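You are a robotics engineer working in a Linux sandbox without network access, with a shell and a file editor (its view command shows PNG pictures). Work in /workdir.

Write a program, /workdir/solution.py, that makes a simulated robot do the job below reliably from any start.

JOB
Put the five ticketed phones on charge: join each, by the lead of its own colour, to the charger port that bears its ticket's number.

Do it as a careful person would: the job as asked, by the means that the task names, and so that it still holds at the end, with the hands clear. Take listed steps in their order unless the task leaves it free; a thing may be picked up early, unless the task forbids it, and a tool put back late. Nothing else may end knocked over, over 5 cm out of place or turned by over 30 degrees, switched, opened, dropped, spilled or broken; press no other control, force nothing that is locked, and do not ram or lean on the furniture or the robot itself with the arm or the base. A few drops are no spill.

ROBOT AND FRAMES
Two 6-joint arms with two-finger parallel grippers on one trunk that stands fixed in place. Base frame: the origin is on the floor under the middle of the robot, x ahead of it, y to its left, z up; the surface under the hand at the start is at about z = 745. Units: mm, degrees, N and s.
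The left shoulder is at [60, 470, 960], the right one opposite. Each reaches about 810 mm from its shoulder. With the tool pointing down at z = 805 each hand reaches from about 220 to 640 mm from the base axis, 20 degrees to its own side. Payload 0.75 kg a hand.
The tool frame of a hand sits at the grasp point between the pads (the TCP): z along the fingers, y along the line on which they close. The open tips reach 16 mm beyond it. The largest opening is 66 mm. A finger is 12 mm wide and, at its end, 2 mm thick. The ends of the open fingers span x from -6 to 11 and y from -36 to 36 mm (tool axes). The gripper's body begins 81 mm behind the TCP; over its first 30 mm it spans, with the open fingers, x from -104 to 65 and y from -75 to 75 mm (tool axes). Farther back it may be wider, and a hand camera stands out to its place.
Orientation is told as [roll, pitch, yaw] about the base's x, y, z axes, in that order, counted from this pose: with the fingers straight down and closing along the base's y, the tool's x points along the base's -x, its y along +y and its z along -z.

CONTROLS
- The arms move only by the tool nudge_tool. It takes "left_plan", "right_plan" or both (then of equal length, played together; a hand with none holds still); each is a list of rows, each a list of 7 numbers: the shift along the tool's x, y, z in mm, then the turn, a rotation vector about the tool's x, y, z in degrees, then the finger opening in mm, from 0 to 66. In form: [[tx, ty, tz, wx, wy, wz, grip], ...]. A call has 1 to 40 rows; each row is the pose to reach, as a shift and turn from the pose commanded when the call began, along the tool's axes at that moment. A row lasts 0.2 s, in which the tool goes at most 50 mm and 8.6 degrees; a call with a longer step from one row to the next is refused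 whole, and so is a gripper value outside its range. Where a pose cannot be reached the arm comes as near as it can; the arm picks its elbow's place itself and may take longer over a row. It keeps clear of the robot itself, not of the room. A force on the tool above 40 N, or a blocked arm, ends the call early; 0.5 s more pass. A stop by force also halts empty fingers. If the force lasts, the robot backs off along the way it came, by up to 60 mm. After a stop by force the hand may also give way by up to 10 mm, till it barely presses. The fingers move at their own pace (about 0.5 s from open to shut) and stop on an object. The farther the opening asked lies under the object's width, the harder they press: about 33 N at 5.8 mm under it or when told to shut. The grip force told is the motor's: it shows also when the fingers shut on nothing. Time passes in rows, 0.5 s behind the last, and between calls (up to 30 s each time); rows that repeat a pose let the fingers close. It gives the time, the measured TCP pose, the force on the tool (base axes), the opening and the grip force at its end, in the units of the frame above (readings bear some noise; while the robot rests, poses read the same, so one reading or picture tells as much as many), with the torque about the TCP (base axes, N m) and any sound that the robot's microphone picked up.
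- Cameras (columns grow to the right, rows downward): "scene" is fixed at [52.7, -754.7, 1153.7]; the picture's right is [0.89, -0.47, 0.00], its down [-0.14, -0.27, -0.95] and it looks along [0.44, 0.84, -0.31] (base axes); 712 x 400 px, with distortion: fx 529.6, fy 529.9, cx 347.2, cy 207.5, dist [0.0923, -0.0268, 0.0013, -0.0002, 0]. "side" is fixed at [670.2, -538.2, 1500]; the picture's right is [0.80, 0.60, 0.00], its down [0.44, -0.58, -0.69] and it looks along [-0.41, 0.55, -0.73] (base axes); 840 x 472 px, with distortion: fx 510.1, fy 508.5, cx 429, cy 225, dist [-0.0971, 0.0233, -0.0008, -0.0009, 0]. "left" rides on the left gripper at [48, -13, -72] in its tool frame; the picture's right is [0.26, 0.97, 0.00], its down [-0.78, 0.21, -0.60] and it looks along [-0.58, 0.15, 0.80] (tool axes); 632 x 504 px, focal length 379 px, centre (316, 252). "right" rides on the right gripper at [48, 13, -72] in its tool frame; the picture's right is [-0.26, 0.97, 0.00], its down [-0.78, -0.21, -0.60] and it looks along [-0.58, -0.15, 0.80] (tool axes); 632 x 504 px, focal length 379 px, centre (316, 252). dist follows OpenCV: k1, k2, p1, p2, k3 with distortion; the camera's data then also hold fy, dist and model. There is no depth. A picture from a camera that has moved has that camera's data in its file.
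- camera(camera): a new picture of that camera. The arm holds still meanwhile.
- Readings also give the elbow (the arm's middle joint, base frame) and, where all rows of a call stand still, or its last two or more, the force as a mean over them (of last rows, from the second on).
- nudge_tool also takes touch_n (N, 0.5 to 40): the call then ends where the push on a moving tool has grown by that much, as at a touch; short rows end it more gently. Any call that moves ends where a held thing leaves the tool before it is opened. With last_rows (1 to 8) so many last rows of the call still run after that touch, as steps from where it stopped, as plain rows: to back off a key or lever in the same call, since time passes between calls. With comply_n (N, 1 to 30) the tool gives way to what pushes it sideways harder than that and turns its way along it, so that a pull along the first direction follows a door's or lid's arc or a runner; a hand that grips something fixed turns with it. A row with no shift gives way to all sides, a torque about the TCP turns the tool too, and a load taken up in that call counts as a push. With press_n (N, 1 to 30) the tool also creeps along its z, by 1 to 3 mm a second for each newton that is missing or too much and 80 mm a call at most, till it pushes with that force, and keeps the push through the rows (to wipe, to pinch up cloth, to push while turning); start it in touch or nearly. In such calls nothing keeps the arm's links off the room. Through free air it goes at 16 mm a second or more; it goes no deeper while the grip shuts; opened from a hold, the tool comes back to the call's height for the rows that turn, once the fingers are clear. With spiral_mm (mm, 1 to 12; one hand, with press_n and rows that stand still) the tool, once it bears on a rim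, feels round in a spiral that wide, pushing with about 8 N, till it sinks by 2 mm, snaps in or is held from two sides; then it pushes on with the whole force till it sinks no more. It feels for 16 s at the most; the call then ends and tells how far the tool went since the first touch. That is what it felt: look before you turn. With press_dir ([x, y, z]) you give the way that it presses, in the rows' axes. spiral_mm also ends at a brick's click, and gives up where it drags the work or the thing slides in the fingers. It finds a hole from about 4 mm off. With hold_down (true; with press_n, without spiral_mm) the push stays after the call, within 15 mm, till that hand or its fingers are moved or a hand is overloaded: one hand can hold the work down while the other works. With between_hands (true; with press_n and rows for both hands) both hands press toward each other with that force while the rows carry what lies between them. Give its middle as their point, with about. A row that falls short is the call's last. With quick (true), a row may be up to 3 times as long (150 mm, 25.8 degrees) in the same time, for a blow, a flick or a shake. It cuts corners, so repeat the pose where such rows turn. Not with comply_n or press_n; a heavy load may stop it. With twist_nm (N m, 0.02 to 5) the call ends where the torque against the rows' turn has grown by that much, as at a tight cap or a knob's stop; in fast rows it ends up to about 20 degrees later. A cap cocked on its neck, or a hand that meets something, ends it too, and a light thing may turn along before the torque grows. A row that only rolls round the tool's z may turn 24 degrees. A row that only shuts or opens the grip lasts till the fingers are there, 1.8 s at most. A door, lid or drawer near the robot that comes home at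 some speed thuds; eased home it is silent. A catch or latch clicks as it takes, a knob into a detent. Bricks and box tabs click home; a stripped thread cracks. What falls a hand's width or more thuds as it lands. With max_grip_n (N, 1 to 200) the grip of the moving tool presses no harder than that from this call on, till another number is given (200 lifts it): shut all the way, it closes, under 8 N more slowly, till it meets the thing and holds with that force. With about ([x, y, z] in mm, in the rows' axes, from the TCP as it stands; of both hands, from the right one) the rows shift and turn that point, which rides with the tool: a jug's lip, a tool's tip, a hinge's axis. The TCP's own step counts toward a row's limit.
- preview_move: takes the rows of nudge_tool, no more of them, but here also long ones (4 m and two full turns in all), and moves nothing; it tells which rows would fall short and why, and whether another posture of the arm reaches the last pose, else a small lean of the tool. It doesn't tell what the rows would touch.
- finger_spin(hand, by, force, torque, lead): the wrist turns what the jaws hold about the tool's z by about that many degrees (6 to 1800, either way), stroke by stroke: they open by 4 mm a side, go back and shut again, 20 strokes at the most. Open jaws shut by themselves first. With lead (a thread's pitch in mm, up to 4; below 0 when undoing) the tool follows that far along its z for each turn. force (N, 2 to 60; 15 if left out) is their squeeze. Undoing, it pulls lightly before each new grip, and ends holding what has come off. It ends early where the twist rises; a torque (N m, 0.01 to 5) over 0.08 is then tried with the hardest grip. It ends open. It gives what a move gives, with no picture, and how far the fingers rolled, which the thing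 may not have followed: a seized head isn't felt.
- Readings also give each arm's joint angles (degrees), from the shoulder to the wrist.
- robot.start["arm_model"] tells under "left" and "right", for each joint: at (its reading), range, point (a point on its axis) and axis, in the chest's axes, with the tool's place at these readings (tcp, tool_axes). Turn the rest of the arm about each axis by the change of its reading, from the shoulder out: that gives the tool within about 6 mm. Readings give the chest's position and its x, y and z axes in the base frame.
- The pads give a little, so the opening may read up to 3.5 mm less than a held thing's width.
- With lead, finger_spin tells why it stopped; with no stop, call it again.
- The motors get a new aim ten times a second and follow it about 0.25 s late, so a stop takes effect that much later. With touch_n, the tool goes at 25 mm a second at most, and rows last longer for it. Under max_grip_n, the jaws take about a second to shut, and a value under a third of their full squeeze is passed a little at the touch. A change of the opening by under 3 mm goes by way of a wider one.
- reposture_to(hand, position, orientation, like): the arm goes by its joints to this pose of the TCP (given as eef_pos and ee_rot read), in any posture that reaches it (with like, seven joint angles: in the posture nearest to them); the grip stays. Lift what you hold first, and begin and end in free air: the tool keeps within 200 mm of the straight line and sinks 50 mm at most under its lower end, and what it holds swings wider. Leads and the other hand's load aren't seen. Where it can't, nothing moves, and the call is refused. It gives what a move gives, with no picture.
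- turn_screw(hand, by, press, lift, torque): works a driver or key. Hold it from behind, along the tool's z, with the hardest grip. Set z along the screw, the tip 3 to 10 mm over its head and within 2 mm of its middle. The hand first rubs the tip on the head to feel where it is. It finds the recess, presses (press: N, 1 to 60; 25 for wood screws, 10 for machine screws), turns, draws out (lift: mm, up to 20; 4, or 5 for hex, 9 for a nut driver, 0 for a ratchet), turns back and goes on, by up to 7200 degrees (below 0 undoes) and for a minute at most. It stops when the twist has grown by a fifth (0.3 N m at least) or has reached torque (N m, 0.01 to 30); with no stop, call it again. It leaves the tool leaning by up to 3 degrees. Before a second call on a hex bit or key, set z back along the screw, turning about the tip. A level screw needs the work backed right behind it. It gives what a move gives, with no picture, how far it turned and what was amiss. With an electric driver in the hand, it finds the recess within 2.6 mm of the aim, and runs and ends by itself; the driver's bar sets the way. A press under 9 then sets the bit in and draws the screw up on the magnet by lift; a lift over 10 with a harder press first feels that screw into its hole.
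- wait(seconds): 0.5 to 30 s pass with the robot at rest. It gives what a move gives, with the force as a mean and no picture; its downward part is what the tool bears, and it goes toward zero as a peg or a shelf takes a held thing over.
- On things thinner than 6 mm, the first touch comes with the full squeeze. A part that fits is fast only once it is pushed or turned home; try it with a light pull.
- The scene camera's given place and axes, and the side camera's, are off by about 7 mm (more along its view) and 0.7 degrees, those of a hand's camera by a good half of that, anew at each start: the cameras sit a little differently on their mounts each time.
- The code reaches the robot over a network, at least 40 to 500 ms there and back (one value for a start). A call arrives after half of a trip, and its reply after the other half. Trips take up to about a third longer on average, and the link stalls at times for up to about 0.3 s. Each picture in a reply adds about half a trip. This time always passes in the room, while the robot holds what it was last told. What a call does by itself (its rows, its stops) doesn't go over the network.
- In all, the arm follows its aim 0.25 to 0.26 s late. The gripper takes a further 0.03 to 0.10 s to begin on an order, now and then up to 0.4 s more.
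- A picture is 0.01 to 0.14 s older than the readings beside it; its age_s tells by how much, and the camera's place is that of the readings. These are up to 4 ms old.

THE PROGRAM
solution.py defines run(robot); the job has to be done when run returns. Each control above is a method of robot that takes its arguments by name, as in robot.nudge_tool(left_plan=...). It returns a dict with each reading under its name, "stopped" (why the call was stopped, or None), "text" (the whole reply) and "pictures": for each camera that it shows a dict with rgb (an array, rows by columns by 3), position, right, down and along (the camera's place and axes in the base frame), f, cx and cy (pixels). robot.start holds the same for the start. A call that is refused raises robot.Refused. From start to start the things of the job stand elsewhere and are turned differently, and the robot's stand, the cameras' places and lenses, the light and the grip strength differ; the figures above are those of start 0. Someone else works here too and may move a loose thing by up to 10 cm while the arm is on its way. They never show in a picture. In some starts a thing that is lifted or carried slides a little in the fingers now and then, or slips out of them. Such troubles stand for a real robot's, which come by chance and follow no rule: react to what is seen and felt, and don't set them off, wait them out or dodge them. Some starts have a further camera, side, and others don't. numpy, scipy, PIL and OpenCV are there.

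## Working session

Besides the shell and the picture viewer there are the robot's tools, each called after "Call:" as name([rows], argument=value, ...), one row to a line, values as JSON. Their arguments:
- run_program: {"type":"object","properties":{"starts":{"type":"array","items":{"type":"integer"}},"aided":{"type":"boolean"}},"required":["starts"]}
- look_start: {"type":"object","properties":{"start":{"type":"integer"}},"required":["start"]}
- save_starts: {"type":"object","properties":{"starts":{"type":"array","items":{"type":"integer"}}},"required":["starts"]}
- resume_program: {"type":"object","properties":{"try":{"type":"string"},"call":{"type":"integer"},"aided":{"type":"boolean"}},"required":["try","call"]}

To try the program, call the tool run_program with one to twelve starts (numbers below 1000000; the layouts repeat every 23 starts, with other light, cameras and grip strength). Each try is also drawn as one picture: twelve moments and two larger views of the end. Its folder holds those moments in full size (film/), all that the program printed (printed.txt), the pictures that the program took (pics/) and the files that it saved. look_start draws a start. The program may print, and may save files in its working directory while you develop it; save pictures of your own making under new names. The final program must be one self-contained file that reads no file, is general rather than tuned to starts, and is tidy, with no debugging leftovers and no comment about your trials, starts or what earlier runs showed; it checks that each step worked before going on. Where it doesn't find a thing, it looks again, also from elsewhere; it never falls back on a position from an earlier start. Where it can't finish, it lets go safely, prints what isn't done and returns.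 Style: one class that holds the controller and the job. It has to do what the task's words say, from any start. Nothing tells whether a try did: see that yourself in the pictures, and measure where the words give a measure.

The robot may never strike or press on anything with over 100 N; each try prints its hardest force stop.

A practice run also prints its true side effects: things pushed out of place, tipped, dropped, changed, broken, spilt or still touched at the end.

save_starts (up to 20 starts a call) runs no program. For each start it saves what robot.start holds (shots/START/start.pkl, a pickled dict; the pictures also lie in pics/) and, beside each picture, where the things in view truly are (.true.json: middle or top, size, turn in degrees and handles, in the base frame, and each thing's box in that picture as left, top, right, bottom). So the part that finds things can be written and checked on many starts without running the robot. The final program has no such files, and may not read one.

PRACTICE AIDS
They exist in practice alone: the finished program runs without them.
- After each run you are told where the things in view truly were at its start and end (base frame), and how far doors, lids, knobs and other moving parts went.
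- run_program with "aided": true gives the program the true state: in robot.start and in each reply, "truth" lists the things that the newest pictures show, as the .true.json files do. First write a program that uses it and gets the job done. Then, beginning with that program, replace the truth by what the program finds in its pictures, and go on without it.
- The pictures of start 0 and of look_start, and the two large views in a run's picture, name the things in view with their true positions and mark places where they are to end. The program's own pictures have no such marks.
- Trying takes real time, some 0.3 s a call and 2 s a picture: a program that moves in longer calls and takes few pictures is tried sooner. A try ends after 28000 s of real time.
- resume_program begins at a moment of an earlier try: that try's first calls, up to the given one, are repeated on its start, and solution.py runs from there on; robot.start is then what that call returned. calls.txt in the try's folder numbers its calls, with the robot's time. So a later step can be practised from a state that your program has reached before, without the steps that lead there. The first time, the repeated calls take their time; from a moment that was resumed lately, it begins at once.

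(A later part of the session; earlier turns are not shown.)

```bash
cd /workdir && sed -n 330,645p src/e_job.py
```

```text
        """Brings the open fingers above a loose plug and looks whether it is still there; gives the pose to grip at."""
        goal = footing(plug)[0] @ grip.pose
        rise = max(OVER_CABLES - carry(goal, TIPS)[2], 30)
        self.travel(arm, goal @ frame(shift=(0, 0, rise / goal[2, 2])), grip=grip.opening + 14)
        view = self.look(arm)
        self.chart(view)
        fit = self.refit(plug)
        spine = project(view, view.camera, carry(plug.pose, grid(range(-21, 0, 2), (0,), (0,)))[None])
        if fit and fit.quality > 0.65 and same_place(fit.pose, plug.pose):
            plug.pose = fit.pose if grip.on_body else plug.pose
        elif np.mean(sample(view.loose, spine, UNSEEN) == FREE) > 0.35:
            raise RuntimeError("it no longer lies where it lay")
        return footing(plug)[0] @ grip.pose

    def pick(self, arm, plug, grip):
        """Takes a loose plug, draws it back from under whatever lies across it, and lifts it.

        The fingers go down shut and open only just above it, so that no other cable comes between them.
        """
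        goal = self.approach(arm, plug, grip)
        self.set_grip(arm, 1)
        self.move(arm, shifted(goal, (0, 0, grip.parting + 3)), stride=8)
        self.settle(arm, shifted(goal, (0, 0, grip.parting)), (2, 1.2, 2.5, 1.5))
        self.set_grip(arm, grip.opening)
        if self.settle(arm, goal, (2.5, 2, 1, np.inf)) > 3.5:
            raise RuntimeError("the fingers came down on something")
        self.set_grip(arm, 0)
        self.judge_width(arm, plug, grip)
        if not grip.on_body:
            view = self.look(arm)
            self.chart(view)
            if self.draped(arm, view, plug.lead, grid(range(10, 17), (-1, 0, 1), (14,))):
                raise RuntimeError("the fingers closed on another lead")
        arm.held, plug.in_hand, here = plug, inverse(goal) @ plug.pose, self.tool(arm)
        back = goal[:3, :3] @ grip.draw
        self.move(arm, shifted(here, back * 0.25 + (0, 0, 5)), shifted(here, back * 0.9 + (0, 0, 14)),
                  shifted(here, back + (0, 0, FIRST_LIFT)), stride=10)

    @staticmethod
    def judge_width(arm, plug, grip):
        """Checks by the opening of the shut fingers that they hold what they should."""
        width, (_, *section) = arm.width + PAD_GIVE, plug.size.body
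        if grip.on_body and not plug.partner.seated and abs(width - plug.partner.size.body[1]) < 0.7:
            plug.pose, plug.partner.pose = plug.partner.pose, plug.pose
            raise RuntimeError("the fingers closed on the other end of its lead")
        least, most = (section[1] - 1.3, np.hypot(*section) + 0.8) if grip.on_body else (1.5, 2.3 * CABLE)
        if width < least:
            plug.mistakes.append(plug.pose)
        if not least < width < most:
            raise RuntimeError("the fingers did not close on it alone")

    def lay_down(self, arm, nearby):
        """Lays the held plug on a clear place: nearby, or else within reach of the hand that plugs it in."""
        plug = arm.held
        for held_at in laying_poses(plug, arm.width + 12):
            spot = self.free_spot(arm, plug, held_at, (self.tool(arm) @ plug.in_hand)[:2, 3] if nearby else None)
            if spot is not None:
                break
        else:
            raise RuntimeError("there is no room to lay it down")
        self.travel(arm, shifted(spot @ held_at, (0, 0, 14)))
        self.move(arm, spot @ held_at, stride=4)
        plug.pose, plug.seen, plug.mistakes = spot, False, []
        plug.spots.append(spot[:2, 3])
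        self.let_go(arm)

    def put_back(self, arm):
        """Lowers a plug that was just lifted straight down, so that what hangs on it is not dragged along."""
        plug = arm.held
        self.move(arm, shifted(self.tool(arm), (0, 0, 3 - FIRST_LIFT)), stride=8)
        plug.pose, plug.seen = self.tool(arm) @ plug.in_hand, False
        self.let_go(arm, 8)

    def let_go(self, arm, spare=12):
        self.set_grip(arm, min(arm.width + spare, 66))
        arm.held, here = None, self.tool(arm)
        self.move(arm, *(shifted(here, (0, 0, up) - here[:3, 2] * back) for up, back in ((14, 8), (25, 40))), stride=10)

    def hand_over(self, giver, given, taken, width):
        """Passes the held plug to the other hand, which takes it across that width."""
        plug, taker = giver.held, self.other(giver)
        grip = inverse(given @ plug.in_hand) @ taken
        self.travel(giver, given)
        self.feel_hold(giver)
        goal, taker.parked = self.tool(giver) @ plug.in_hand @ grip, False
        try:
            self.move(taker, goal @ frame(shift=(0, 0, -40)), grip=width + 16)
            self.look(taker)
            self.move(taker, goal @ frame(shift=(0, 0, -14)), stride=8)
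            for before in (14, 0):
                self.settle(taker, goal @ frame(shift=(0, 0, -before)), (1.5, 2, 2, 2))
            self.set_grip(taker, 0)
            if abs(taker.width + PAD_GIVE - width) > 1.5:
                raise RuntimeError("the other hand did not get hold of it")
            giver.held, taker.held = None, plug
            plug.in_hand = inverse(grip) @ frame((np.pi * round(roll_of(grip) / np.pi), 0, 0))
        finally:
            idle = taker if giver.held else giver
            self.set_grip(idle, min(idle.width + 10, 66))
            self.move(idle, self.tool(idle) @ frame(shift=(0, 0, -45)), stride=10)
            self.park(idle)
        self.feel_hold(taker)

    def feel_hold(self, arm):
        """Looks how the plug sits between the fingers; where the picture does not tell, their opening has to."""
        if not self.sight_held_plug(arm, self.look(arm)) and arm.width + PAD_GIVE < arm.held.size.body[2] - 1.5:
            raise RuntimeError("it slipped out of the fingers")

    def check_hold(self, arm):
        """Looks whether the plug still sits between the fingers as it must to go into its hole."""
        if not self.sight_held_plug(arm, self.look(arm)) or not fit_to_plug_in(arm.held):
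            raise RuntimeError("it is not held as it should be")

    def nose(self, arm):
        """Where the tip of the held plug's nose is."""
        return carry(self.tool(arm), nose_tip(arm.held))

    def line_up(self, arm, mouth, gaps):
        """Brings the tip of the plug's nose before a place at the mouth of its hole, in ever shorter steps."""
        plug = arm.held
        for gap in gaps:
            self.move(arm, seat_of(plug, gap) @ inverse(plug.in_hand), stride=6)
            self.check_hold(arm)
        for _ in range(8):
            at = self.nose(arm)
            if at[0] > -3.5 and np.abs(at[1:] - mouth).max() < 0.6:
                break
            self.trim(arm, nose_tip(plug), (min(0.5 * at[0], -2), *mouth))

    def feed(self, arm, mouth):
        """Feeds the nose forward in short steps and pushes the harder, the more it is held up; True if it snaps in.

        Each joint is sent beyond its place by what it yields under the push, so that the push stays straight.
        """
        wrist, way, drift = arm.command[3:], np.zeros(3), np.zeros(3)
        push, depth, inside, self.snapped = 0.0, -np.inf, False, False
        for count in range(36):
            at, shift = self.leverage(arm, nose_tip(arm.held))
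            if not inside and at[0] > ENTERED:
                inside, mouth = True, at[1:]
            gained, depth = at[0] - depth, at[0]
            if gained < 0.4:
                push += 2.5 if inside else 2 if depth > -1.5 else 0.7
            hardest = np.interp(depth, (0, ENTERED), (PUSH_FEELING, PUSH_HOME))
            if self.snapped or push > hardest or np.linalg.norm(arm.force) > 30:
                break
            miss = mouth - at[1:]
            if inside:
                miss -= np.clip(miss, -0.4, 0.4)
            step = np.linalg.solve(shift[:, :3], np.r_[1.0, miss])
            way = np.where(np.abs(step) > SMALLEST_STEP, np.sign(step), way)
            drift += np.linalg.solve(shift[:, :3], np.r_[0, miss]) * 0.8 * (count > 0)
            sag, friction = self.softness(arm, arm.joints)
            command = np.r_[(arm.joints + sag)[:3] + step + drift + way * (friction[:3] - 0.08 * DEG), wrist]
            self.send(arm, [command + push * shift[0] / STIFFNESS])
        slack = np.r_[(arm.joints + self.softness(arm, arm.joints)[0])[:3], wrist]
        self.send(arm, [(arm.command + slack) / 2, slack])
        return self.snapped and depth > ENTERED

    def plug_in(self, arm):
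        """Feels the held plug into its hole; if it goes into the charger without a snap, it is tried once more."""
        plug = arm.held
        self.travel(arm, shifted(seat_of(plug, 28) @ inverse(plug.in_hand), (0, 0, 15)))
        for attempt, aside in enumerate(FEELING):
            mouth = np.add((plug.hole, HOLE_HEIGHT), aside)
            self.line_up(arm, mouth, (13,) if attempt else (24, 13))
            plug.seated = self.feed(arm, mouth)
            if not plug.seated:
                self.check_hold(arm)
                plug.seated = self.nose(arm)[0] > plug.size.nose[0] - 1 and (attempt > 0 or plug.kind == "small")
            if plug.seated:
                return self.let_go(arm, 8 if plug.kind == "large" else 16)
        raise RuntimeError("it did not go into its hole")

    def advance(self, plug):
        """Takes a plug into its hole, or else to a place from where that can be done."""
        self.find(plug)
        leg = self.choose_leg(plug)
        arm, grip = leg.arm, leg.grip
        if grip.on_body and leg.way == "laid down":
            spot = self.free_spot(arm, plug, shifted(grip.pose, (0, 0, 4)))
            if spot is not None:
                self.look_down((-150, spot[1, 3]), WIDE_LOOK, (arm, self.other(arm)))
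        plug.ways.append(leg.way)
        self.pick(arm, plug, grip)
        if not grip.on_body:
            return self.put_back(arm) if grip.behind > LOOSE_END else self.lay_down(arm, nearby=True)
        view = self.look(arm)
        seen = self.sight_held_plug(arm, view)
        self.chart(view)
        body = carry(plug.in_hand, grid(range(-20, 0, 2), range(-4, 5, 2), (0, 3)))
        if self.draped(arm, view, plug.lead, body) or not (seen or abs(arm.width + PAD_GIVE - plug.size.body[1]) < 1):
            self.put_back(arm)
            raise RuntimeError("something else came up with it")
        for _ in range(4 * seen):
            nearer = arm is self.nearer_arms(plug.hole)[0]
            least = 3 if nearer or leg.way == "direct" else 15
            if fit_to_plug_in(plug) and self.ease_at_hole(arm, plug, inverse(plug.in_hand)) > least:
                return self.plug_in(arm)
            poses = self.plan_pass(arm, nearer)
            if poses is None:
                break
            self.hand_over(arm, *poses, plug.size.body[1 + nearer])
            arm = self.other(arm)
        self.lay_down(arm, nearby=leg.way == "direct")

    def recover(self, arm):
        """Brings a hand that was at work back to a safe state, empty and above the table."""
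        plug, here = arm.held, self.tool(arm)
        if plug:
            below = (min(here[0, 3], -20), here[1, 3], 0)
            plug.pose, plug.seen = frame((0, 0, heading(here @ plug.in_hand)), below), False
            with contextlib.suppress(*self.troubles):
                if not (plug.kind == "small" and self.nose(arm)[0] > 1.5):
                    self.move(arm, shifted(here, (-15 * (here[0, 3] > -60), 0, 1)), stride=5)
                    if arm.width > 0.8:
                        return self.lay_down(arm, nearby=True)
        if plug or here[2, 3] < TRAVEL_HEIGHT - 15:
            with contextlib.suppress(*self.troubles):
                self.let_go(arm, 8)

    # ------------------------------------------------------------------ the job

    def push_phone(self, arm, plug, front, opening):
        """Pushes a phone along its bay with a finger on each side of its plug, while that takes little force.

        A phone whose front has dropped onto the table is pushed there, until it tips back by itself.
        """
        x, y, z = front[:3, 3]
        stop = (-2, plug.hole, 37) if z > 30 else (max(x + 10, -50), plug.hole, 5)
        way = np.linspace((x - 18, y, stop[2]), stop, int((stop[0] - x) / 15) + 3)
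        lean = REAR_LEAN if self.ease(arm, hand_pose(way[0], pitch=REAR_LEAN), SCANT) > 20 else -22
        poses = [hand_pose(tips, pitch=lean) @ frame(shift=-TIPS) for tips in way]
        self.travel(arm, shifted(poses[0], (0, 0, 15)), grip=opening)
        for pose in poses:
            if np.linalg.norm(arm.force) < 14:
                self.move(arm, pose, stride=5)
        self.move(arm, shifted(self.tool(arm), (-25, 0, 25)), stride=8)

    def restore_phone(self, plug):
        """Looks whether a small plug has drawn its phone out of the bay, and if so pushes it back."""
        arms = self.nearer_arms(plug.hole)
        for offset, opening in zip(((0, 0), (-50, 0), (0, 30), (-50, -30)) * 2, (44, 44, 30, 58, 44, 36, 52, 44)):
            view = self.look_down((-50, plug.hole), WIDE_LOOK, arms, offset)
            front = view and self.sight_phone(view, plug)
            if front is not None:
                if front[0, 3] > -8:
                    return
                self.push_phone(arms[0], plug, front, opening)
        print(f"The phone in bay {plug.lead.number + 1} was not seen to lie in its place.")

    def is_home(self, plug):
        """Looks whether a plug still sits fully in its hole; where other leads hide it, its snap is trusted."""
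        arm, evidence = self.nearer_arms(plug.hole)[0], 0
        for back, height, pitch in ((-70, 150, -5), (-60, 115, -5), (-85, 105, -20)):
            goal = hand_pose((back, plug.hole, height), pitch=pitch)
            if self.ease(arm, goal, SCANT):
                self.travel(arm, goal, grip=66)
                view = self.look(arm)
                self.chart(view)
                presence, gap = self.sight_seat(view, plug)
                if gap is not None and gap < (2.0 if self.popped else 2.6):
                    return True
                evidence += presence if gap is None else -2
        return evidence > -0.7

    def inspect(self, thoroughly):
        """Sees to the phones that hang on a lead, and perhaps looks at every plug that is taken to be in its hole."""
        self.views, seated = [], sorted((plug for plug in self.plugs if plug.seated), key=lambda plug: plug.hole)
        for plug in seated:
            if plug.kind == "small":
                self.restore_phone(plug)
            if thoroughly and not self.is_home(plug):
                plug.seated, plug.seen, plug.pose = False, False, frame(shift=(-50, plug.hole, 0))
        self.popped = self.popped and not thoroughly

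    def succeeds(self, subject, step, *arguments):
        """Tries a step; if it fails, tells why and brings both hands to a safe state."""
        try:
            step(*arguments)
            return True
        except self.troubles as trouble:
            print(f"Setback with {subject}: {trouble}")
        for arm in self.arms:
            self.recover(arm)
            with contextlib.suppress(*self.troubles):
                self.park(arm)
        return False

    def take_turn(self, plug):
        """Gets a plug one step on; looks the work over if it is not in yet, all seem to be, or one came out."""
        plug.turns += 1
        if not self.succeeds(plug.name, self.advance, plug):
            plug.setbacks += 1
        thoroughly = self.popped or all(each.seated for each in self.plugs)
        for _ in range(3 * (thoroughly or not plug.seated)):
            if self.succeeds("looking the work over", self.inspect, thoroughly or self.popped):
                break

    def work(self):
        try:
            self.survey()
            order = self.working_order()
            for _ in range(MOST_TURNS):
                loose = [plug for plug in order if not plug.seated]
                if not loose or self.time > PATIENCE:
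                    break
                self.take_turn(min(loose, key=lambda plug: plug.turns // TURNS_IN_A_ROW))
        except self.troubles as trouble:
            print("Not done: the phones are not on charge, as", trouble)
        for arm in self.arms:
            with contextlib.suppress(*self.troubles):
                self.park(arm)
        for plug in self.plugs:
            if not plug.seated:
                print(f"Not done: {plug.name} is not plugged in.")
```

```bash
cd /workdir && cat dev.py xa.py off.py | head -300; sed -n 1,10p runs/023_start33/printed.txt
```

```text
import pickle, os, time, traceback
np.set_printoptions(suppress=True, linewidth=200, precision=1)
COL = ['purple', 'green', 'blue', 'yellow', 'red']
def say(*a): print(*a, file=open('notes.txt', 'a'))
def fmt(T): return '%s %s' % (T[:3, 3].round(1), Rotation.from_matrix(T[:3, :3] * [-1, 1, -1]).as_euler('xyz', degrees=True).round(1))
def fmp(T): return 'None' if T is None else '%s %s' % (T[:3, 3].round(1), Rotation.from_matrix(T[:3, :3]).as_euler('xyz', degrees=True).round(1))
def nm(p): return '%s %s' % (p.kind, COL[p.lead.number])
class Spy:
    def __init__(s, robot): s.r = robot; s.start = robot.start; s.n = 0; s.truth = {}; s.last = robot.start; s.Refused = robot.Refused; s.c = None; s.tn = {}
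    def __getattr__(s, name):
        f = getattr(s.r, name)
        def call(**k):
            rep = f(**k); s.n += 1
            for t in rep.get('truth', []):
                s.truth[t['name']] = t; s.tn[t['name']] = s.n
                if 'phone' in t['name'] and s.c is None: s.c = round((t['centre'][1] - BAYS[COL.index(t['name'].split()[0])] - 5) / 50) * 50 + 5
            if name != 'camera':
                s.last = rep
                if rep.get('stopped'): say('    STOPPED', s.n, rep['stopped'])
                if 'heard' in rep['text']: say('    heard', s.n, [l for l in rep['text'].split('\n') if 'heard' in l])
            return rep
        return call
class Dev(ChargingJob):
    def save(s, tag):
        d = {k: v for k, v in s.__dict__.items() if k not in ('robot', 'views', 'troubles')}
        pickle.dump((s.robot.n, d), open('ck%04d.pkl' % s.robot.n, 'wb')); say('CK', s.robot.n, 't%.0f' % s.robot.last['time'], tag)
    def follow(s, arm, path):
        q0 = arm.joints
        try: super().follow(arm, path)
        finally: say('  #%d %s t%.0f' % (s.robot.n, arm.name[0], s.robot.last['time']), fmt(s.tool(arm)), 'want', ((path[-1] - q0)[:3] / DEG * 100).round().astype(int), 'miss', ((arm.joints - path[-1]) / DEG * 100).round().astype(int), 'F', arm.force, 'w', arm.width, 'j5 %.0f' % (arm.joints[4] / DEG), s.robot.last['stopped'] or '')
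    def trim(s, arm, point, place):
        super().trim(arm, point, place); say('     trim to', np.array(place), 'off', carry(s.tool(arm), point) - place)
    def sight_rack(s, arm, view):
        a = s.tool(arm); view.n = s.robot.n
        pickle.dump((s.robot.n, s.arms.index(arm) if False else int(arm is s.arms[1]), {k: v for k, v in s.__dict__.items() if k not in ('robot', 'table', 'views', 'troubles')}, {k: t for k, t in s.robot.truth.items() if s.robot.tn[k] == s.robot.n}, s.robot.c), open('looks.pkl', 'ab'))
        n = super().sight_rack(arm, view); d = twist(inverse(a) @ s.tool(arm))
        say('  #%d look %s' % (s.robot.n, arm.name[0]), n, (d[:3] / DEG).round(1), d[3:].round(1)); return n
    def survey(s):
        super().survey()
        for p in s.plugs: say('SURVEY', nm(p), p.hole, fmp(p.pose), true_plug(s, p, 99))
    def take_turn(s, plug):
        super().take_turn(plug); say('TRIED', nm(plug), plug.seated, 't%.0f' % s.robot.last['time'])
    def advance(s, plug, *a):
        s.save('ADVANCE ' + nm(plug))
        if s.robot.last['time'] > s.limit: raise TimeoutError
        try: return super().advance(plug, *a)
        except Exception as e: say('SETBACK', nm(plug), repr(e)); raise
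    def find(s, plug):
        super().find(plug); say(' found', nm(plug), fmp(plug.pose), true_plug(s, plug))
    def spot_plug(s, plug):
        t = time.process_time(); f = super().spot_plug(plug)
        say('   fit', nm(plug), f and '%s q %.2f m %.2f looks %d' % (fmp(f.pose), f.quality, f.merit, f.close_looks), 'cpu %.1f' % (time.process_time() - t))
        return f
    def approach(s, arm, plug, grip):
        g = super().approach(arm, plug, grip); say('   approach', fmp(plug.pose), true_plug(s, plug), 'goal', fmt(g)); return g
    def settle(s, arm, goal, tolerance):
        r = super().settle(arm, goal, tolerance); say('   settled %.1f above' % r); return r
    def sight_seat(s, view, plug):
        r = super().sight_seat(view, plug); say('   seat', nm(plug), r, true_plug(s, plug)); return r
    def plan_pass(s, giver, front):
        t = time.process_time(); p = super().plan_pass(giver, front); say(' MEETING', front, np.round(covered_by(inverse(giver.held.in_hand)), 1), p and (fmt(p[0]), fmt(p[1])), 'cpu %.1f' % (time.process_time() - t)); return p
    def hand_over(s, giver, *a):
        say(' PASS from', giver.name); r = super().hand_over(giver, *a); say(' PASSED t%.0f' % s.robot.last['time']); return r
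    def draped(s, *a):
        r = super().draped(*a)
        if r: say('   DRAPED')
        return r
    def recover(s, arm):
        say('   recover', arm.name); super().recover(arm)
    def working_order(s):
        c = s.crossings(); say('CROSS', ['%s/%s %d:%d' % (COL[a], COL[b], c[a, b], c[b, a]) for a in range(5) for b in range(a) if c[a, b] + c[b, a]])
        o = super().working_order(); say('ORDER', [nm(p) for p in o]); return o
    def plan_leg(s, plug):
        t = time.process_time(); l = super().plan_leg(plug); l is None and say(' noleg'); l and say(' leg', l.arm.name, l.way, 'cost %.1f grip %.1f' % (l.cost, l.grip.cost), fmt(l.grip.pose), l.grip.opening, 'behind', l.grip.behind, 'draw %.0f' % np.linalg.norm(l.grip.draw), 'body' if l.grip.on_body else 'CABLE', 'cpu %.1f' % (time.process_time() - t)); return l
    def free_spot(s, *a):
        t = time.process_time(); p = super().free_spot(*a); say(' spot', fmp(p), 'cpu %.1f' % (time.process_time() - t)); return p
    def set_grip(s, arm, width):
        super().set_grip(arm, width); say(' grip', width, '->', arm.width, s.robot.last[arm.name + '_grip_force'], 'F', arm.force)
    def sight_held_plug(s, arm, view):
        ok = super().sight_held_plug(arm, view); p = arm.held
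        say(' held', ok, fmt(inverse(p.in_hand)), fmp(s.tool(arm) @ p.in_hand), true_plug(s, p)); return ok
    def send(s, arm, commands):
        try: super().send(arm, commands)
        finally:
            if s.feeding: p = arm.held; say('      #%d tip' % s.robot.n, carry(s.tool(arm), nose_tip(p)) - (0, p.hole, 40), 'F', arm.force, 'e', ((arm.command - arm.joints - s.softness(arm, arm.joints)[0]) / DEG).round(1), 'w', arm.width)
    feeding = False; limit = 1e9
    def feed(s, arm, mouth):
        p = arm.held; a = carry(s.tool(arm), nose_tip(p)) - (0, p.hole, 40); s.feeding = True; n = s.robot.n
        try: d = super().feed(arm, mouth)
        finally: s.feeding = False
        say(' FEED', arm.name, nm(p), mouth - (p.hole, 40), 'from', a, 'to', carry(s.tool(arm), nose_tip(p)) - (0, p.hole, 40), 'SNAP' if s.snapped else 'no', d, 'calls', s.robot.n - n)
        if s.peek:
            keep = p.in_hand, arm.state, arm.covariance; s.sight_held_plug(arm, s.look(arm)); p.in_hand, arm.state, arm.covariance = keep
        return d
    peek = False
    def inspect(s, th):
        s.save('INSPECT' if th else 'PHONES'); super().inspect(th)
        if th: say('INSPECTED', [nm(p) for p in s.plugs if not p.seated])
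    def sight_phone(s, view, plug):
        r = super().sight_phone(view, plug); t = s.robot.truth.get(COL[plug.lead.number] + ' phone')
        say('   phone', COL[plug.lead.number], fmp(r), t and np.array(t['centre']) - (600, (s.robot.c or 0) + plug.hole, 785)); return r
    def covers(s, plug, track):
        if not hasattr(track[0], "bare"): return super().covers(plug, track)
        r = super().covers(plug, track)
        say('   covers', [(b, int(r[1][np.abs(r[0] - b) < 2].min()), int(r[1][np.abs(r[0] - b) < 2].max())) for b in range(-5, 171, 5) if np.any(np.abs(r[0] - b) < 2)]); return r
    def succeeds(s, subject, step, *a):
        def wrapped(*a):
            try: step(*a)
            except s.troubles as e:
                if subject.startswith('look'): say('SETBACK inspect', repr(e))
                raise
        return super().succeeds(subject, wrapped, *a)
def resume(robot, path):
    j = Dev.__new__(Dev); n, d = pickle.load(open(path, 'rb')); j.__dict__.update(d); j.robot = Spy(robot); j.robot.n = n; j.views = []; j.troubles = (RuntimeError, ValueError, cv2.error, robot.Refused)
    for arm in j.arms:
        if arm.name + '_eef_pos' in robot.start:
            q = arm.joints; j.take_readings(arm, robot.start); arm.command = arm.command + arm.joints - q
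    return j
def true_plug(j, plug, age=0):
    name = nm(plug) + ' plug'; t = j.robot.truth.get(name)
    if not t or j.robot.tn[name] < j.robot.n - age: return ''
    a = (t['yaw'] + 90) * DEG; d = (plug.size.body[0] - plug.size.nose[0]) / 2
    return 'TRUE %s yaw %s tilt %s' % ((np.array(t['centre']) - (525, j.robot.c or 0, 745) + (d * np.cos(a), d * np.sin(a), 0)).round(1), t['yaw'] + 90, '%s z%s' % (t.get('tilt'), np.array(t.get('foot_top_z', [0, 0])) - 745))
def run(robot):
    Dev.limit = 2200
    try: Dev(Spy(robot)).work()
    except TimeoutError: say('TIMEOUT')
    except Exception: say(traceback.format_exc()); raise
    say('END')
import pickle,json,glob,cv2,numpy as np,time,sys
np.set_printoptions(suppress=True,linewidth=190,precision=2)
exec(''.join(open(f).read() for f in sorted(glob.glob('/workdir/src/[a-y]_*.py'))))
def getpic(path):
    c=json.load(open(path[:-4]+'.json')); c['rgb']=cv2.imread(path)[:,:,::-1]; return c
class Fake:
    def __init__(s,st): s.start=pickle.load(open(f'/workdir/shots/{st}/start.pkl','rb'))
    def camera(s,camera): return {'pictures':{camera:getpic(s.path)}}
def replay(job,arm,path):
    job.robot.path=path; v=job.look(arm); v.path=path; return v
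from tools import montage,zoom
def dots(im,v,cam,P,col,s=1,r=1):
    for u in project(v,cam,np.array(P,float)):
        if np.abs(u).max()<3000: cv2.circle(im,tuple(int(round(x)) for x in (u+.5)*s-.5),r,col,-1)
    return im
def raw(v,s=1): return cv2.resize(cv2.imread(v.path),None,fx=s,fy=s,interpolation=cv2.INTER_CUBIC)
PAL=np.array([(0,0,0),(200,200,200),(40,80,120),(255,0,255),(0,100,0)],np.uint8)
def looks(run):
    f=open(f'/workdir/runs/{run}/looks.pkl','rb'); L=[]
    while True:
        try: L.append(pickle.load(f))
        except EOFError: break
    P=sorted(p for p in glob.glob(f'/workdir/runs/{run}/pics/*.png') if not p.split('/')[-1].startswith('000_') and ('left' in p or 'right' in p))
    P.sort(key=lambda p:int(p.split('/')[-1].split('_')[0]))
    P=P[-len(L):] if len(P)>len(L) else P
    return {l[0]:(l,p) for l,p in zip(L,P)}
HUE=[-92,128,-138,45,1]
COL = ['purple', 'green', 'blue', 'yellow', 'red']
def nm(p): return '%s %s' % (p.kind, COL[p.lead.number])
def again(entry, chart=False, rack=True):
    import copy
    (n,a,d,truth,c),p=entry; job=ChargingJob.__new__(ChargingJob); job.__dict__.update(copy.deepcopy(d)); job.table=np.full(MAP_SHAPE,UNSEEN,np.uint8); job.views=[]; job.troubles=(RuntimeError,)
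    arm=job.arms[a]; v=job.new_view(arm,getpic(p)); v.path=p; v.rack_points=job.sight_rack(arm,v) if rack else 0; v.camera=job.camera(arm); v.truth=truth; v.c=c; v.n=n
    if chart: job.chart(v)
    return job,arm,v
def truepos(v,plug):
    t=v.truth.get(nm(plug)+' plug')
    if not t: return None
    a=(t['yaw']+90)*DEG; d=(plug.size.body[0]-plug.size.nose[0])/2; up=(t.get('tilt',90)-90)*DEG
    return np.array(t['centre'])-(525,v.c,745)+d*np.array([np.cos(a)*np.cos(up),np.sin(a)*np.cos(up),np.sin(up)]), t['yaw']+90, t.get('tilt',90)-90
MP=np.array([(200,50,150),(0,200,0),(255,80,0),(0,220,255),(0,0,255),(255,255,255),(180,180,180),(0,0,0)],np.uint8)
def fmp(T): return 'None' if T is None else '%s %s' % (T[:3, 3].round(1), Rotation.from_matrix(T[:3, :3]).as_euler('xyz', degrees=True).round(1))
def outline(im,v,pose,size,s,col=(0,255,255)):
    cam=inverse(pose)@v.camera; e=plug_edges(cam[:3,3],size)
    o=unit(np.cross(e.tangent,e.point-cam[:3,3])); o*=-np.sign((o*e.higher).sum(1,keepdims=True)); P=e.point+o*e.radius[:,None]
    dots(im,v,cam,P[e.shown],col,s); dots(im,v,cam,P[~e.shown],(0,0,255),s); return im
def crop(im,v,P,s,n=400):
    u=project(v,v.camera,np.array([P],float))[0]*s; return cv2.getRectSubPix(im,(n,n),(float(u[0]),float(u[1])))
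Setback with the small plug for bay 2: it is not held as it should be
Setback with the small plug for bay 2: it was not found
Setback with the small plug for bay 2: it was not found
Setback with the small plug for bay 2: it was not found
Setback with the small plug for bay 2: it was not found
Setback with the small plug for bay 2: it was not found
Setback with the small plug for bay 2: it was not found
Setback with the small plug for bay 2: it was not found
Setback with the large plug for bay 5: the fingers came down on something
Setback with the large plug for bay 5: the fingers came down on something
```

```bash
cd /workdir && sed -n 1,110p runs/023_start33/notes.txt | cut -c1-220
```

```text
  #1 r t7 [-205.5 -449.7  213.6] [-0.3  0.3 -0.1] want [-3644 -5537  8576] miss [ 22  29   0 -18  10  38] F [ 1.6  0.7 -0.6] w 66.0 j5 69 
  #2 l t9 [-126.9   48.9  210.6] [  0.3 -24.5  -0.1] want [ 2266  2012 -1198] miss [20 47  3 22  7 14] F [-1.3  2.   0. ] w 66.0 j5 59 
  #3 look l 221 [-1.4  1.4 -0.9] [ -3.4 -67.5   2.3]
  #4 l t14 [-137.4 -135.1  189.3] [ -0.4 -10.2   0.4] want [  481  2224 -3463] miss [ -5  -4 -50   0  15  23] F [-1.4  4.  -0.7] w 66.0 j5 77 
  #5 look l 111 [-0.   0.1  0.1] [ 0.6  0.1 -0. ]
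  #6 l t17 [-118.5  109.9  185.6] [  0.  -14.3   0.4] want [-2168 -3344  5397] miss [-53  -6   1  59  57 -51] F [ 1.6 -2.2 -0.1] w 66.0 j5 51 
  #7 look l 128 [ 0.  -0.  -0.1] [-0.7 -0.2  0.6]
  #8 l t19 [-162.6   -0.8  150.6] [-0.  -5.  -0.5] want [ 1294  1368 -1337] miss [ 31 -27  29   3  -6 -18] F [-1.3  2.6 -0.8] w 66.0 j5 59 
  #9 look l 128 [-0.  0. -0.] [ 0.1 -0.2 -0. ]
  #10 l t22 [-160.2  148.2  148.7] [ 0.1 -4.7  0.1] want [-1811 -1577  2280] miss [ 25  43 -29   7  16  35] F [ 1.8 -2.   0. ] w 66.0 j5 51 
  #11 look l 102 [-0.  0. -0.] [ 0.3  0.  -0.1]
  #12 l t25 [-161.5  263.6  149.5] [-0.1 -5.   0.4] want [-1965  -717   860] miss [-73 -31  48  21 -17 -45] F [ 0.4  0.5 -0.6] w 66.0 j5 49 
  #13 look l 49 [-0. -0.  0.] [ 0.1 -0.1 -0. ]
  #14 l t28 [-195.1  214.8  218. ] [ 0.1 -0.6 -0.6] want [1034 -724 -675] miss [ 40  -7 -37 -35  -9  -7] F [ 1.  -0.1 -0.7] w 66.0 j5 67 
  #15 r t31 [-127.6 -210.8  214.4] [ -0.2 -24.9   0.3] want [ 3195  2751 -3087] miss [ 20 -30  54  -4  -3   1] F [-1.  -1.7  0. ] w 66.0 j5 59 
  #16 look r 145 [ 0.8 -1.6 -1.9] [ -1.6 -72.5  -0.5]
  #17 r t35 [-146.3 -167.7  184.7] [  0.2 -10.7  -0.2] want [  425  2321 -3565] miss [ 14  27 -39 -55 -33  39] F [-1.6 -2.9 -0.6] w 66.0 j5 79 
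  #18 look r 115 [-0.   0.1 -0.2] [ 0.9 -0.5  0.5]
  #19 r t39 [-126.3 -416.8  184.9] [ -0.1 -14.9  -0.6] want [-2172 -3434  5483] miss [-79  -7  -6   6  28 -28] F [ 1.3  1.3 -0.3] w 66.0 j5 53 
  #20 look r 22 [-0.1 -0.1  0. ] [-0.6 -0.1 -0. ]
  #21 r t42 [-164.9 -170.   153. ] [ 0.1 -5.   0.9] want [ 2162  3509 -4997] miss [ 70   9 -75   7  51 -24] F [-2.5 -4.   0.5] w 66.0 j5 77 
  #22 look r 122 [ 0.1  0.  -0. ] [-0.3 -0.2 -0.2]
  #23 r t45 [-158.7 -297.8  150.3] [-0.5 -4.6 -0.6] want [ -878 -1848  3238] miss [-76 -50  74  -3  35 -11] F [ 2.   2.  -0.4] w 66.0 j5 63 
  #24 look r 82 [-0. -0.  0.] [ 0.  -0.1  0.1]
  #25 r t47 [-160.6 -358.6  148.7] [-0.5 -4.8  0.3] want [-592 -792 1234] miss [ 34  45 -41 -32  43  25] F [1.8 1.8 0.3] w 66.0 j5 58 
  #26 look r 46 [-0. -0.  0.] [ 0.1 -0.2 -0. ]
  #27 r t51 [-302.4 -302.3  126.8] [-0.4  0.1  0.5] want [2045 -259  907] miss [-16 -26  -3 -11  72 -61] F [ 0.1 -0.4  1.3] w 66.0 j5 56 
  #28 look r 108 [0.1 0.1 0. ] [-0.6 -1.2  0.2]
  #29 r t56 [-207.8 -520.3  214.3] [-0.2  0.1  0.1] want [-4151 -2299   878] miss [ 58   8   4 -20   6  59] F [ 1.3  0.6 -0.5] w 66.0 j5 69 
  #30 l t60 [-301.5 -149.9  126.3] [ 0.1  0.1 -0.5] want [ 5018  4467 -4249] miss [-18   5 -35  12  43 -73] F [-0.5  3.1  0.8] w 66.0 j5 67 
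  #31 look l 173 [-0.1  0.   0. ] [ 0.1  0.3 -0.2]
  #32 l t63 [-304.5    4.9  122. ] [0.3 0.3 0.4] want [ -752 -2300  3768] miss [-19 -23 105  22 -39   7] F [ 0.1 -2.4 -1.2] w 66.0 j5 52 
  #33 look l 165 [ 0.  0. -0.] [-0.2  0.2 -0.2]
  #34 l t66 [-305.7  147.7  128.9] [-0.5 -0.   0.2] want [-1657 -2063  2487] miss [ 69 -92  -6  40  61  67] F [ 0.1 -2.3 -0.4] w 66.0 j5 48 
  #35 look l 108 [ 0.  0. -0.] [ 0.3 -0.  -0.3]
  #36 l t69 [-305.2  299.6  123.8] [0.  0.6 0.6] want [-4192 -1429  1276] miss [20 14 21  7 23 73] F [ 0.9 -0.8 -1.6] w 66.0 j5 50 
  #37 look l 54 [-0.  0.  0.] [ 0.1  0.  -0. ]
   fit large purple [ -92.8 -153.7    4. ] [-0.7  2.7 19.3] q 0.97 m 0.97 looks 0 cpu 1.1
   fit small purple [ -74.5 -203.     2.9] [-0.3  2.5 18. ] q 0.92 m 0.92 looks 0 cpu 1.6
   fit large green [-49.5 146.1   3.4] [  0.4   2.4 -23.1] q 0.91 m 0.91 looks 0 cpu 1.2
   fit small green [-71.7  98.4   3.8] [  0.5   4.1 -23.8] q 0.95 m 0.95 looks 0 cpu 1.5
   fit large blue [-54.6 265.9   3.4] [  0.5   1.  -23.3] q 0.90 m 0.90 looks 0 cpu 0.9
   fit small blue [-76.7 218.1   3.8] [  0.4   1.3 -23.4] q 0.98 m 0.98 looks 0 cpu 1.4
   fit large yellow [ -50.9 -304.2    3.7] [-0.6  0.  13.4] q 0.87 m 0.87 looks 0 cpu 0.9
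   fit small yellow [ -38.4 -354.9    2.9] [-1.8  3.1 12.3] q 0.93 m 0.93 looks 0 cpu 1.5
   fit large red [-133.1   42.     4.4] [-0.4  3.8 36.9] q 0.86 m 0.86 looks 2 cpu 1.3
   fit small red [-101.3    0.1    2.9] [-1.1  3.4 35.9] q 0.86 m 0.86 looks 1 cpu 3.7
SURVEY large purple 0 [ -92.8 -153.7    4. ] [-0.7  2.7 19.3] TRUE [ -93.1 -154.1    4. ] yaw 20.0 tilt 90 z[0. 9.]
SURVEY small purple -310 [ -74.5 -203.     2.9] [-0.3  2.5 18. ] TRUE [ -74.8 -203.     4. ] yaw 20.0 tilt 90 z[0. 8.]
SURVEY large green 31 [-49.5 146.1   3.4] [  0.4   2.4 -23.1] TRUE [-50.3 145.4   4. ] yaw -25.0 tilt 90 z[0. 9.]
SURVEY small green -220 [-71.7  98.4   3.8] [  0.5   4.1 -23.8] TRUE [-72.1  98.3   4. ] yaw -25.0 tilt 90 z[0. 8.]
SURVEY large blue -62 [-54.6 265.9   3.4] [  0.5   1.  -23.3] TRUE [-55.3 265.6   4. ] yaw -24.0 tilt 90 z[0. 9.]
SURVEY small blue -130 [-76.7 218.1   3.8] [  0.4   1.3 -23.4] TRUE [-77.  217.4   4. ] yaw -24.0 tilt 90 z[0. 8.]
SURVEY large yellow 62 [ -50.9 -304.2    3.7] [-0.6  0.  13.4] TRUE [ -51.8 -304.     4. ] yaw 14.0 tilt 90 z[0. 9.]
SURVEY small yellow 130 [ -38.4 -354.9    2.9] [-1.8  3.1 12.3] TRUE [ -39.5 -354.9    4. ] yaw 14.0 tilt 90 z[0. 8.]
SURVEY large red -31 [-133.1   42.     4.4] [-0.4  3.8 36.9] TRUE [-133.3   42.1    4. ] yaw 37.0 tilt 90 z[0. 9.]
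SURVEY small red 220 [-101.3    0.1    2.9] [-1.1  3.4 35.9] TRUE [-102.     0.3    4. ] yaw 37.0 tilt 90 z[0. 8.]
CROSS []
ORDER ['small green', 'large green', 'large red', 'small red', 'large yellow', 'small yellow', 'small purple', 'large purple', 'small blue', 'large blue']
CK 37 t69 ADVANCE small green
  #38 l t90 [-99.6 102.8 124.4] [ 0.1 -0.3 -0.1] want [ 2462  4606 -5403] miss [ 11   8   0 -29 -28  21] F [-1.5  0.4  0.6] w 66.0 j5 57 
  #39 look l 83 [-0.  -0.1  0. ] [0.1 0.2 0.6]
   fit small green [-71.   98.6   2.6] [  1.2   0.2 -24.3] q 0.97 m 1.12 looks 1 cpu 0.2
 found small green [-71.   98.6   2.6] [  1.2   0.2 -24.3] TRUE [-72.1  98.3   4. ] yaw -25.0 tilt 90 z[0. 8.]
   covers []
 leg left passed cost 1.5 grip 0.0 [ 5.8  0.  14.2] [ 0. 12.  0.] 26.308660019181435 behind 1 draw 25 body cpu 0.8
  #40 l t95 [-54.6  94.2  71.8] [  0.3  12.2 -23.5] want [ -220  1970 -2233] miss [-28   1   1 -15  18  59] F [-0.8 -0.5 -0.5] w 39.9 j5 72 
  #41 look l 62 [ 0. -0.  0.] [-0.3 -1.   0.6]
   approach [-71.6  98.5   4.4] [  0.3   0.9 -24.2] TRUE [-72.1  98.3   4. ] yaw -25.0 tilt 90 z[0. 8.] goal [-66.3  96.1  18. ] [ -0.   12.  -24.2]
 grip 1 -> 0.0 17.4 F [-0.7  0.5  0.5]
  #43 l t99 [-64.5  95.5  37.4] [  0.3  12.  -23.9] want [ 36 157 469] miss [  4  13 -60 -21  45  45] F [ 0.  -0.1  1.7] w 0.0 j5 66 
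  #44 l t100 [-68.1  96.4  31.4] [  0.3  12.5 -24. ] want [ 5 59 -1] miss [  6 -17  68   4 -58  -2] F [-0.1  0.3  0.3] w 0.0 j5 66 
     trim to [-72.9  99.1  18.1] off [-1.9  0.4 -1.5]
   settled -1.5 above
 grip 26.308660019181435 -> 25.8 0.2 F [ 0.2 -1.   0.7]
  #46 l t102 [-68.4  96.1  18.2] [  0.2  13.4 -24.1] want [  -8  241 -155] miss [  7 -41  72  15 -38 -19] F [-1.5  1.   0.6] w 25.8 j5 65 
     trim to [-72.9  99.1   3.2] off [-2.4  0.1  0.4]
   settled 0.4 above
 grip 0 -> 11.6 22.3 F [-1.9  0.6  0.4]
  #48 l t106 [-91.3 105.5  61.4] [  0.4  13.4 -24.3] want [  25 -902  720] miss [ 21  16  11  -9 -36  12] F [ 2.3 -1.6 -0.4] w 11.6 j5 67 
  #49 look l 15 [ 0.1 -0.  -0. ] [ 0.  -0.1  0. ]
 held True [ 4.2  0.  14. ] [-0.3 12.4 -0.2] [-94.9 107.7  47.7] [  0.7   1.  -24.2] TRUE [-95.1 107.3  47. ] yaw -25.0 tilt 90 z[43. 52.]
 MEETING False [-8.4 11.9] ('[-137.5 -139.4  144. ] [-100.1   -2.4    7.9]', '[-152.5 -176.8  149.3] [ 81.6  -5.4 -12.6]') cpu 0.5
 PASS from left
  #50 l t113 [-134.8 -140.1  142.7] [-99.8  -2.7   7.7] want [1207 1175 1731] miss [-27  31 -73 -58 -41   8] F [-0.8  1.7  0.5] w 11.6 j5 78 
  #51 look l 0 [-0. -0. -0.] [0. 0. 0.]
 held True [ 2.9  0.5 15.5] [-2.   6.3 -0.5] [-133.9 -156.2  144.7] [-98.   -1.3  13.8] TRUE [-149.9 -160.8  144. ] yaw 206.0 tilt 91 z[137. 151.]
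  #52 r t118 [-163.8 -215.9  149.8] [ 83.5  -5.2 -19. ] want [2192 4211  343] miss [-32  -8 -11 -49 -56  53] F [-0.9 -2.1  1.5] w 28.0 j5 63 
  #53 look r 0 [ 0. -0.  0.] [ 0. -0. -0.]
  #54 r t121 [-157.4 -189.   148.9] [ 84.3  -5.7 -18.5] want [ 234  263 -551] miss [ -3  13 -31 -59  26   1] F [-0.8 -1.3  1.3] w 28.0 j5 60 
   settled 1.0 above
  #55 r t122 [-152.1 -179.1  146.5] [ 84.8  -5.9 -18.3] want [  44  209 -300] miss [ -6 -37  33   5 -39  17] F [-1.4 -1.   0.2] w 28.0 j5 60 
     trim to [-150.6 -161.1  144.5] off [-0.2 -1.6  0.2]
   settled 0.2 above
 grip 0 -> 11.7 21.9 F [-1.1 -2.5  1.2]
 grip 21.6 -> 21.7 0.1 F [-0.1  1.4  1.8]
  #58 l t127 [-140.5  -95.4  130.1] [-99.3  -1.8   8. ] want [-463 -108  713] miss [  8  24  30  22 -39  50] F [ 1.5 -0.3 -2.1] w 21.7 j5 83 
  #59 l t130 [-248.9    3.6  188. ] [-61.9  14.5 -28.8] want [ -815 -3014   461] miss [-16 -17  -8  -8  -9 -31] F [ 1.9 -1.7 -1. ] w 21.7 j5 75 
  #60 l t134 [-198.6  215.5  217.1] [ 0.  -0.3  0. ] want [ -741 -2782   437] miss [ 35 -49  36 -11 -13  39] F [ 1.8  0.3 -0.1] w 21.7 j5 68 
  #61 look r 65 [ 0.  -0.4 -0.3] [-1.7  0.4 -0.2]
 held True [-24.2   0.1  19.5] [ -0.4 -38.8   0.4] [-134.4 -152.8  144.3] [82.5 -1.5 20.2] TRUE [-150.9 -159.8  144. ] yaw 206.0 tilt 91 z[137. 151.]
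 PASSED t134
  #62 r t139 [-111.7 -197.3  127.3] [ 9.8 -4.6 25.3] want [  181   560 -5190] miss [ 10 -14  44  -1 -26   2] F [-3.1 -3.3  0.2] w 11.7 j5 66 
  #63 r t143 [ -59.4 -219.5   73.3] [ -0.1 -38.6   0.2] want [ 746  206 1589] miss [  1   2  13  20 -26   8] F [ 0.6 -0.2  0.8] w 11.6 j5 43 
  #64 r t145 [ -53.4 -216.1   59.4] [  0.1 -38.7   0.2] want [-39 206 -80] miss [  3  45 -95  62  -5 -57] F [-1.5 -1.9  0.6] w 11.6 j5 42 
  #65 look r 97 [0.1 0.1 0.1] [-1.  -0.  -0.4]
 held True [-22.5   0.4  19.9] [ -1.8 -37.2   1.5] [ -30.4 -216.3   41. ] [ 1.5 -1.3 -0.2] TRUE [ -47.8 -216.    40. ] yaw 180.0 tilt 91 z[36. 45.]
  #66 r t147 [ -42. -219.   60.] [ -1.2 -37.5   1.2] want [-137  127 -308] miss [  4 -13  40 -57 -56  87] F [-1.  -2.4  0.6] w 11.6 j5 43 
  #67 look r 114 [0. 0. 0.] [-0.1  0.1  0. ]
 held True [-22.8  -0.3  19.8] [  0.6 -38.2   0.4] [ -19.5 -219.1   40.2] [-1.5  0.7 -0.4] TRUE [ -36.8 -219.    40. ] yaw 180.0 tilt 90 z[36. 44.]
```

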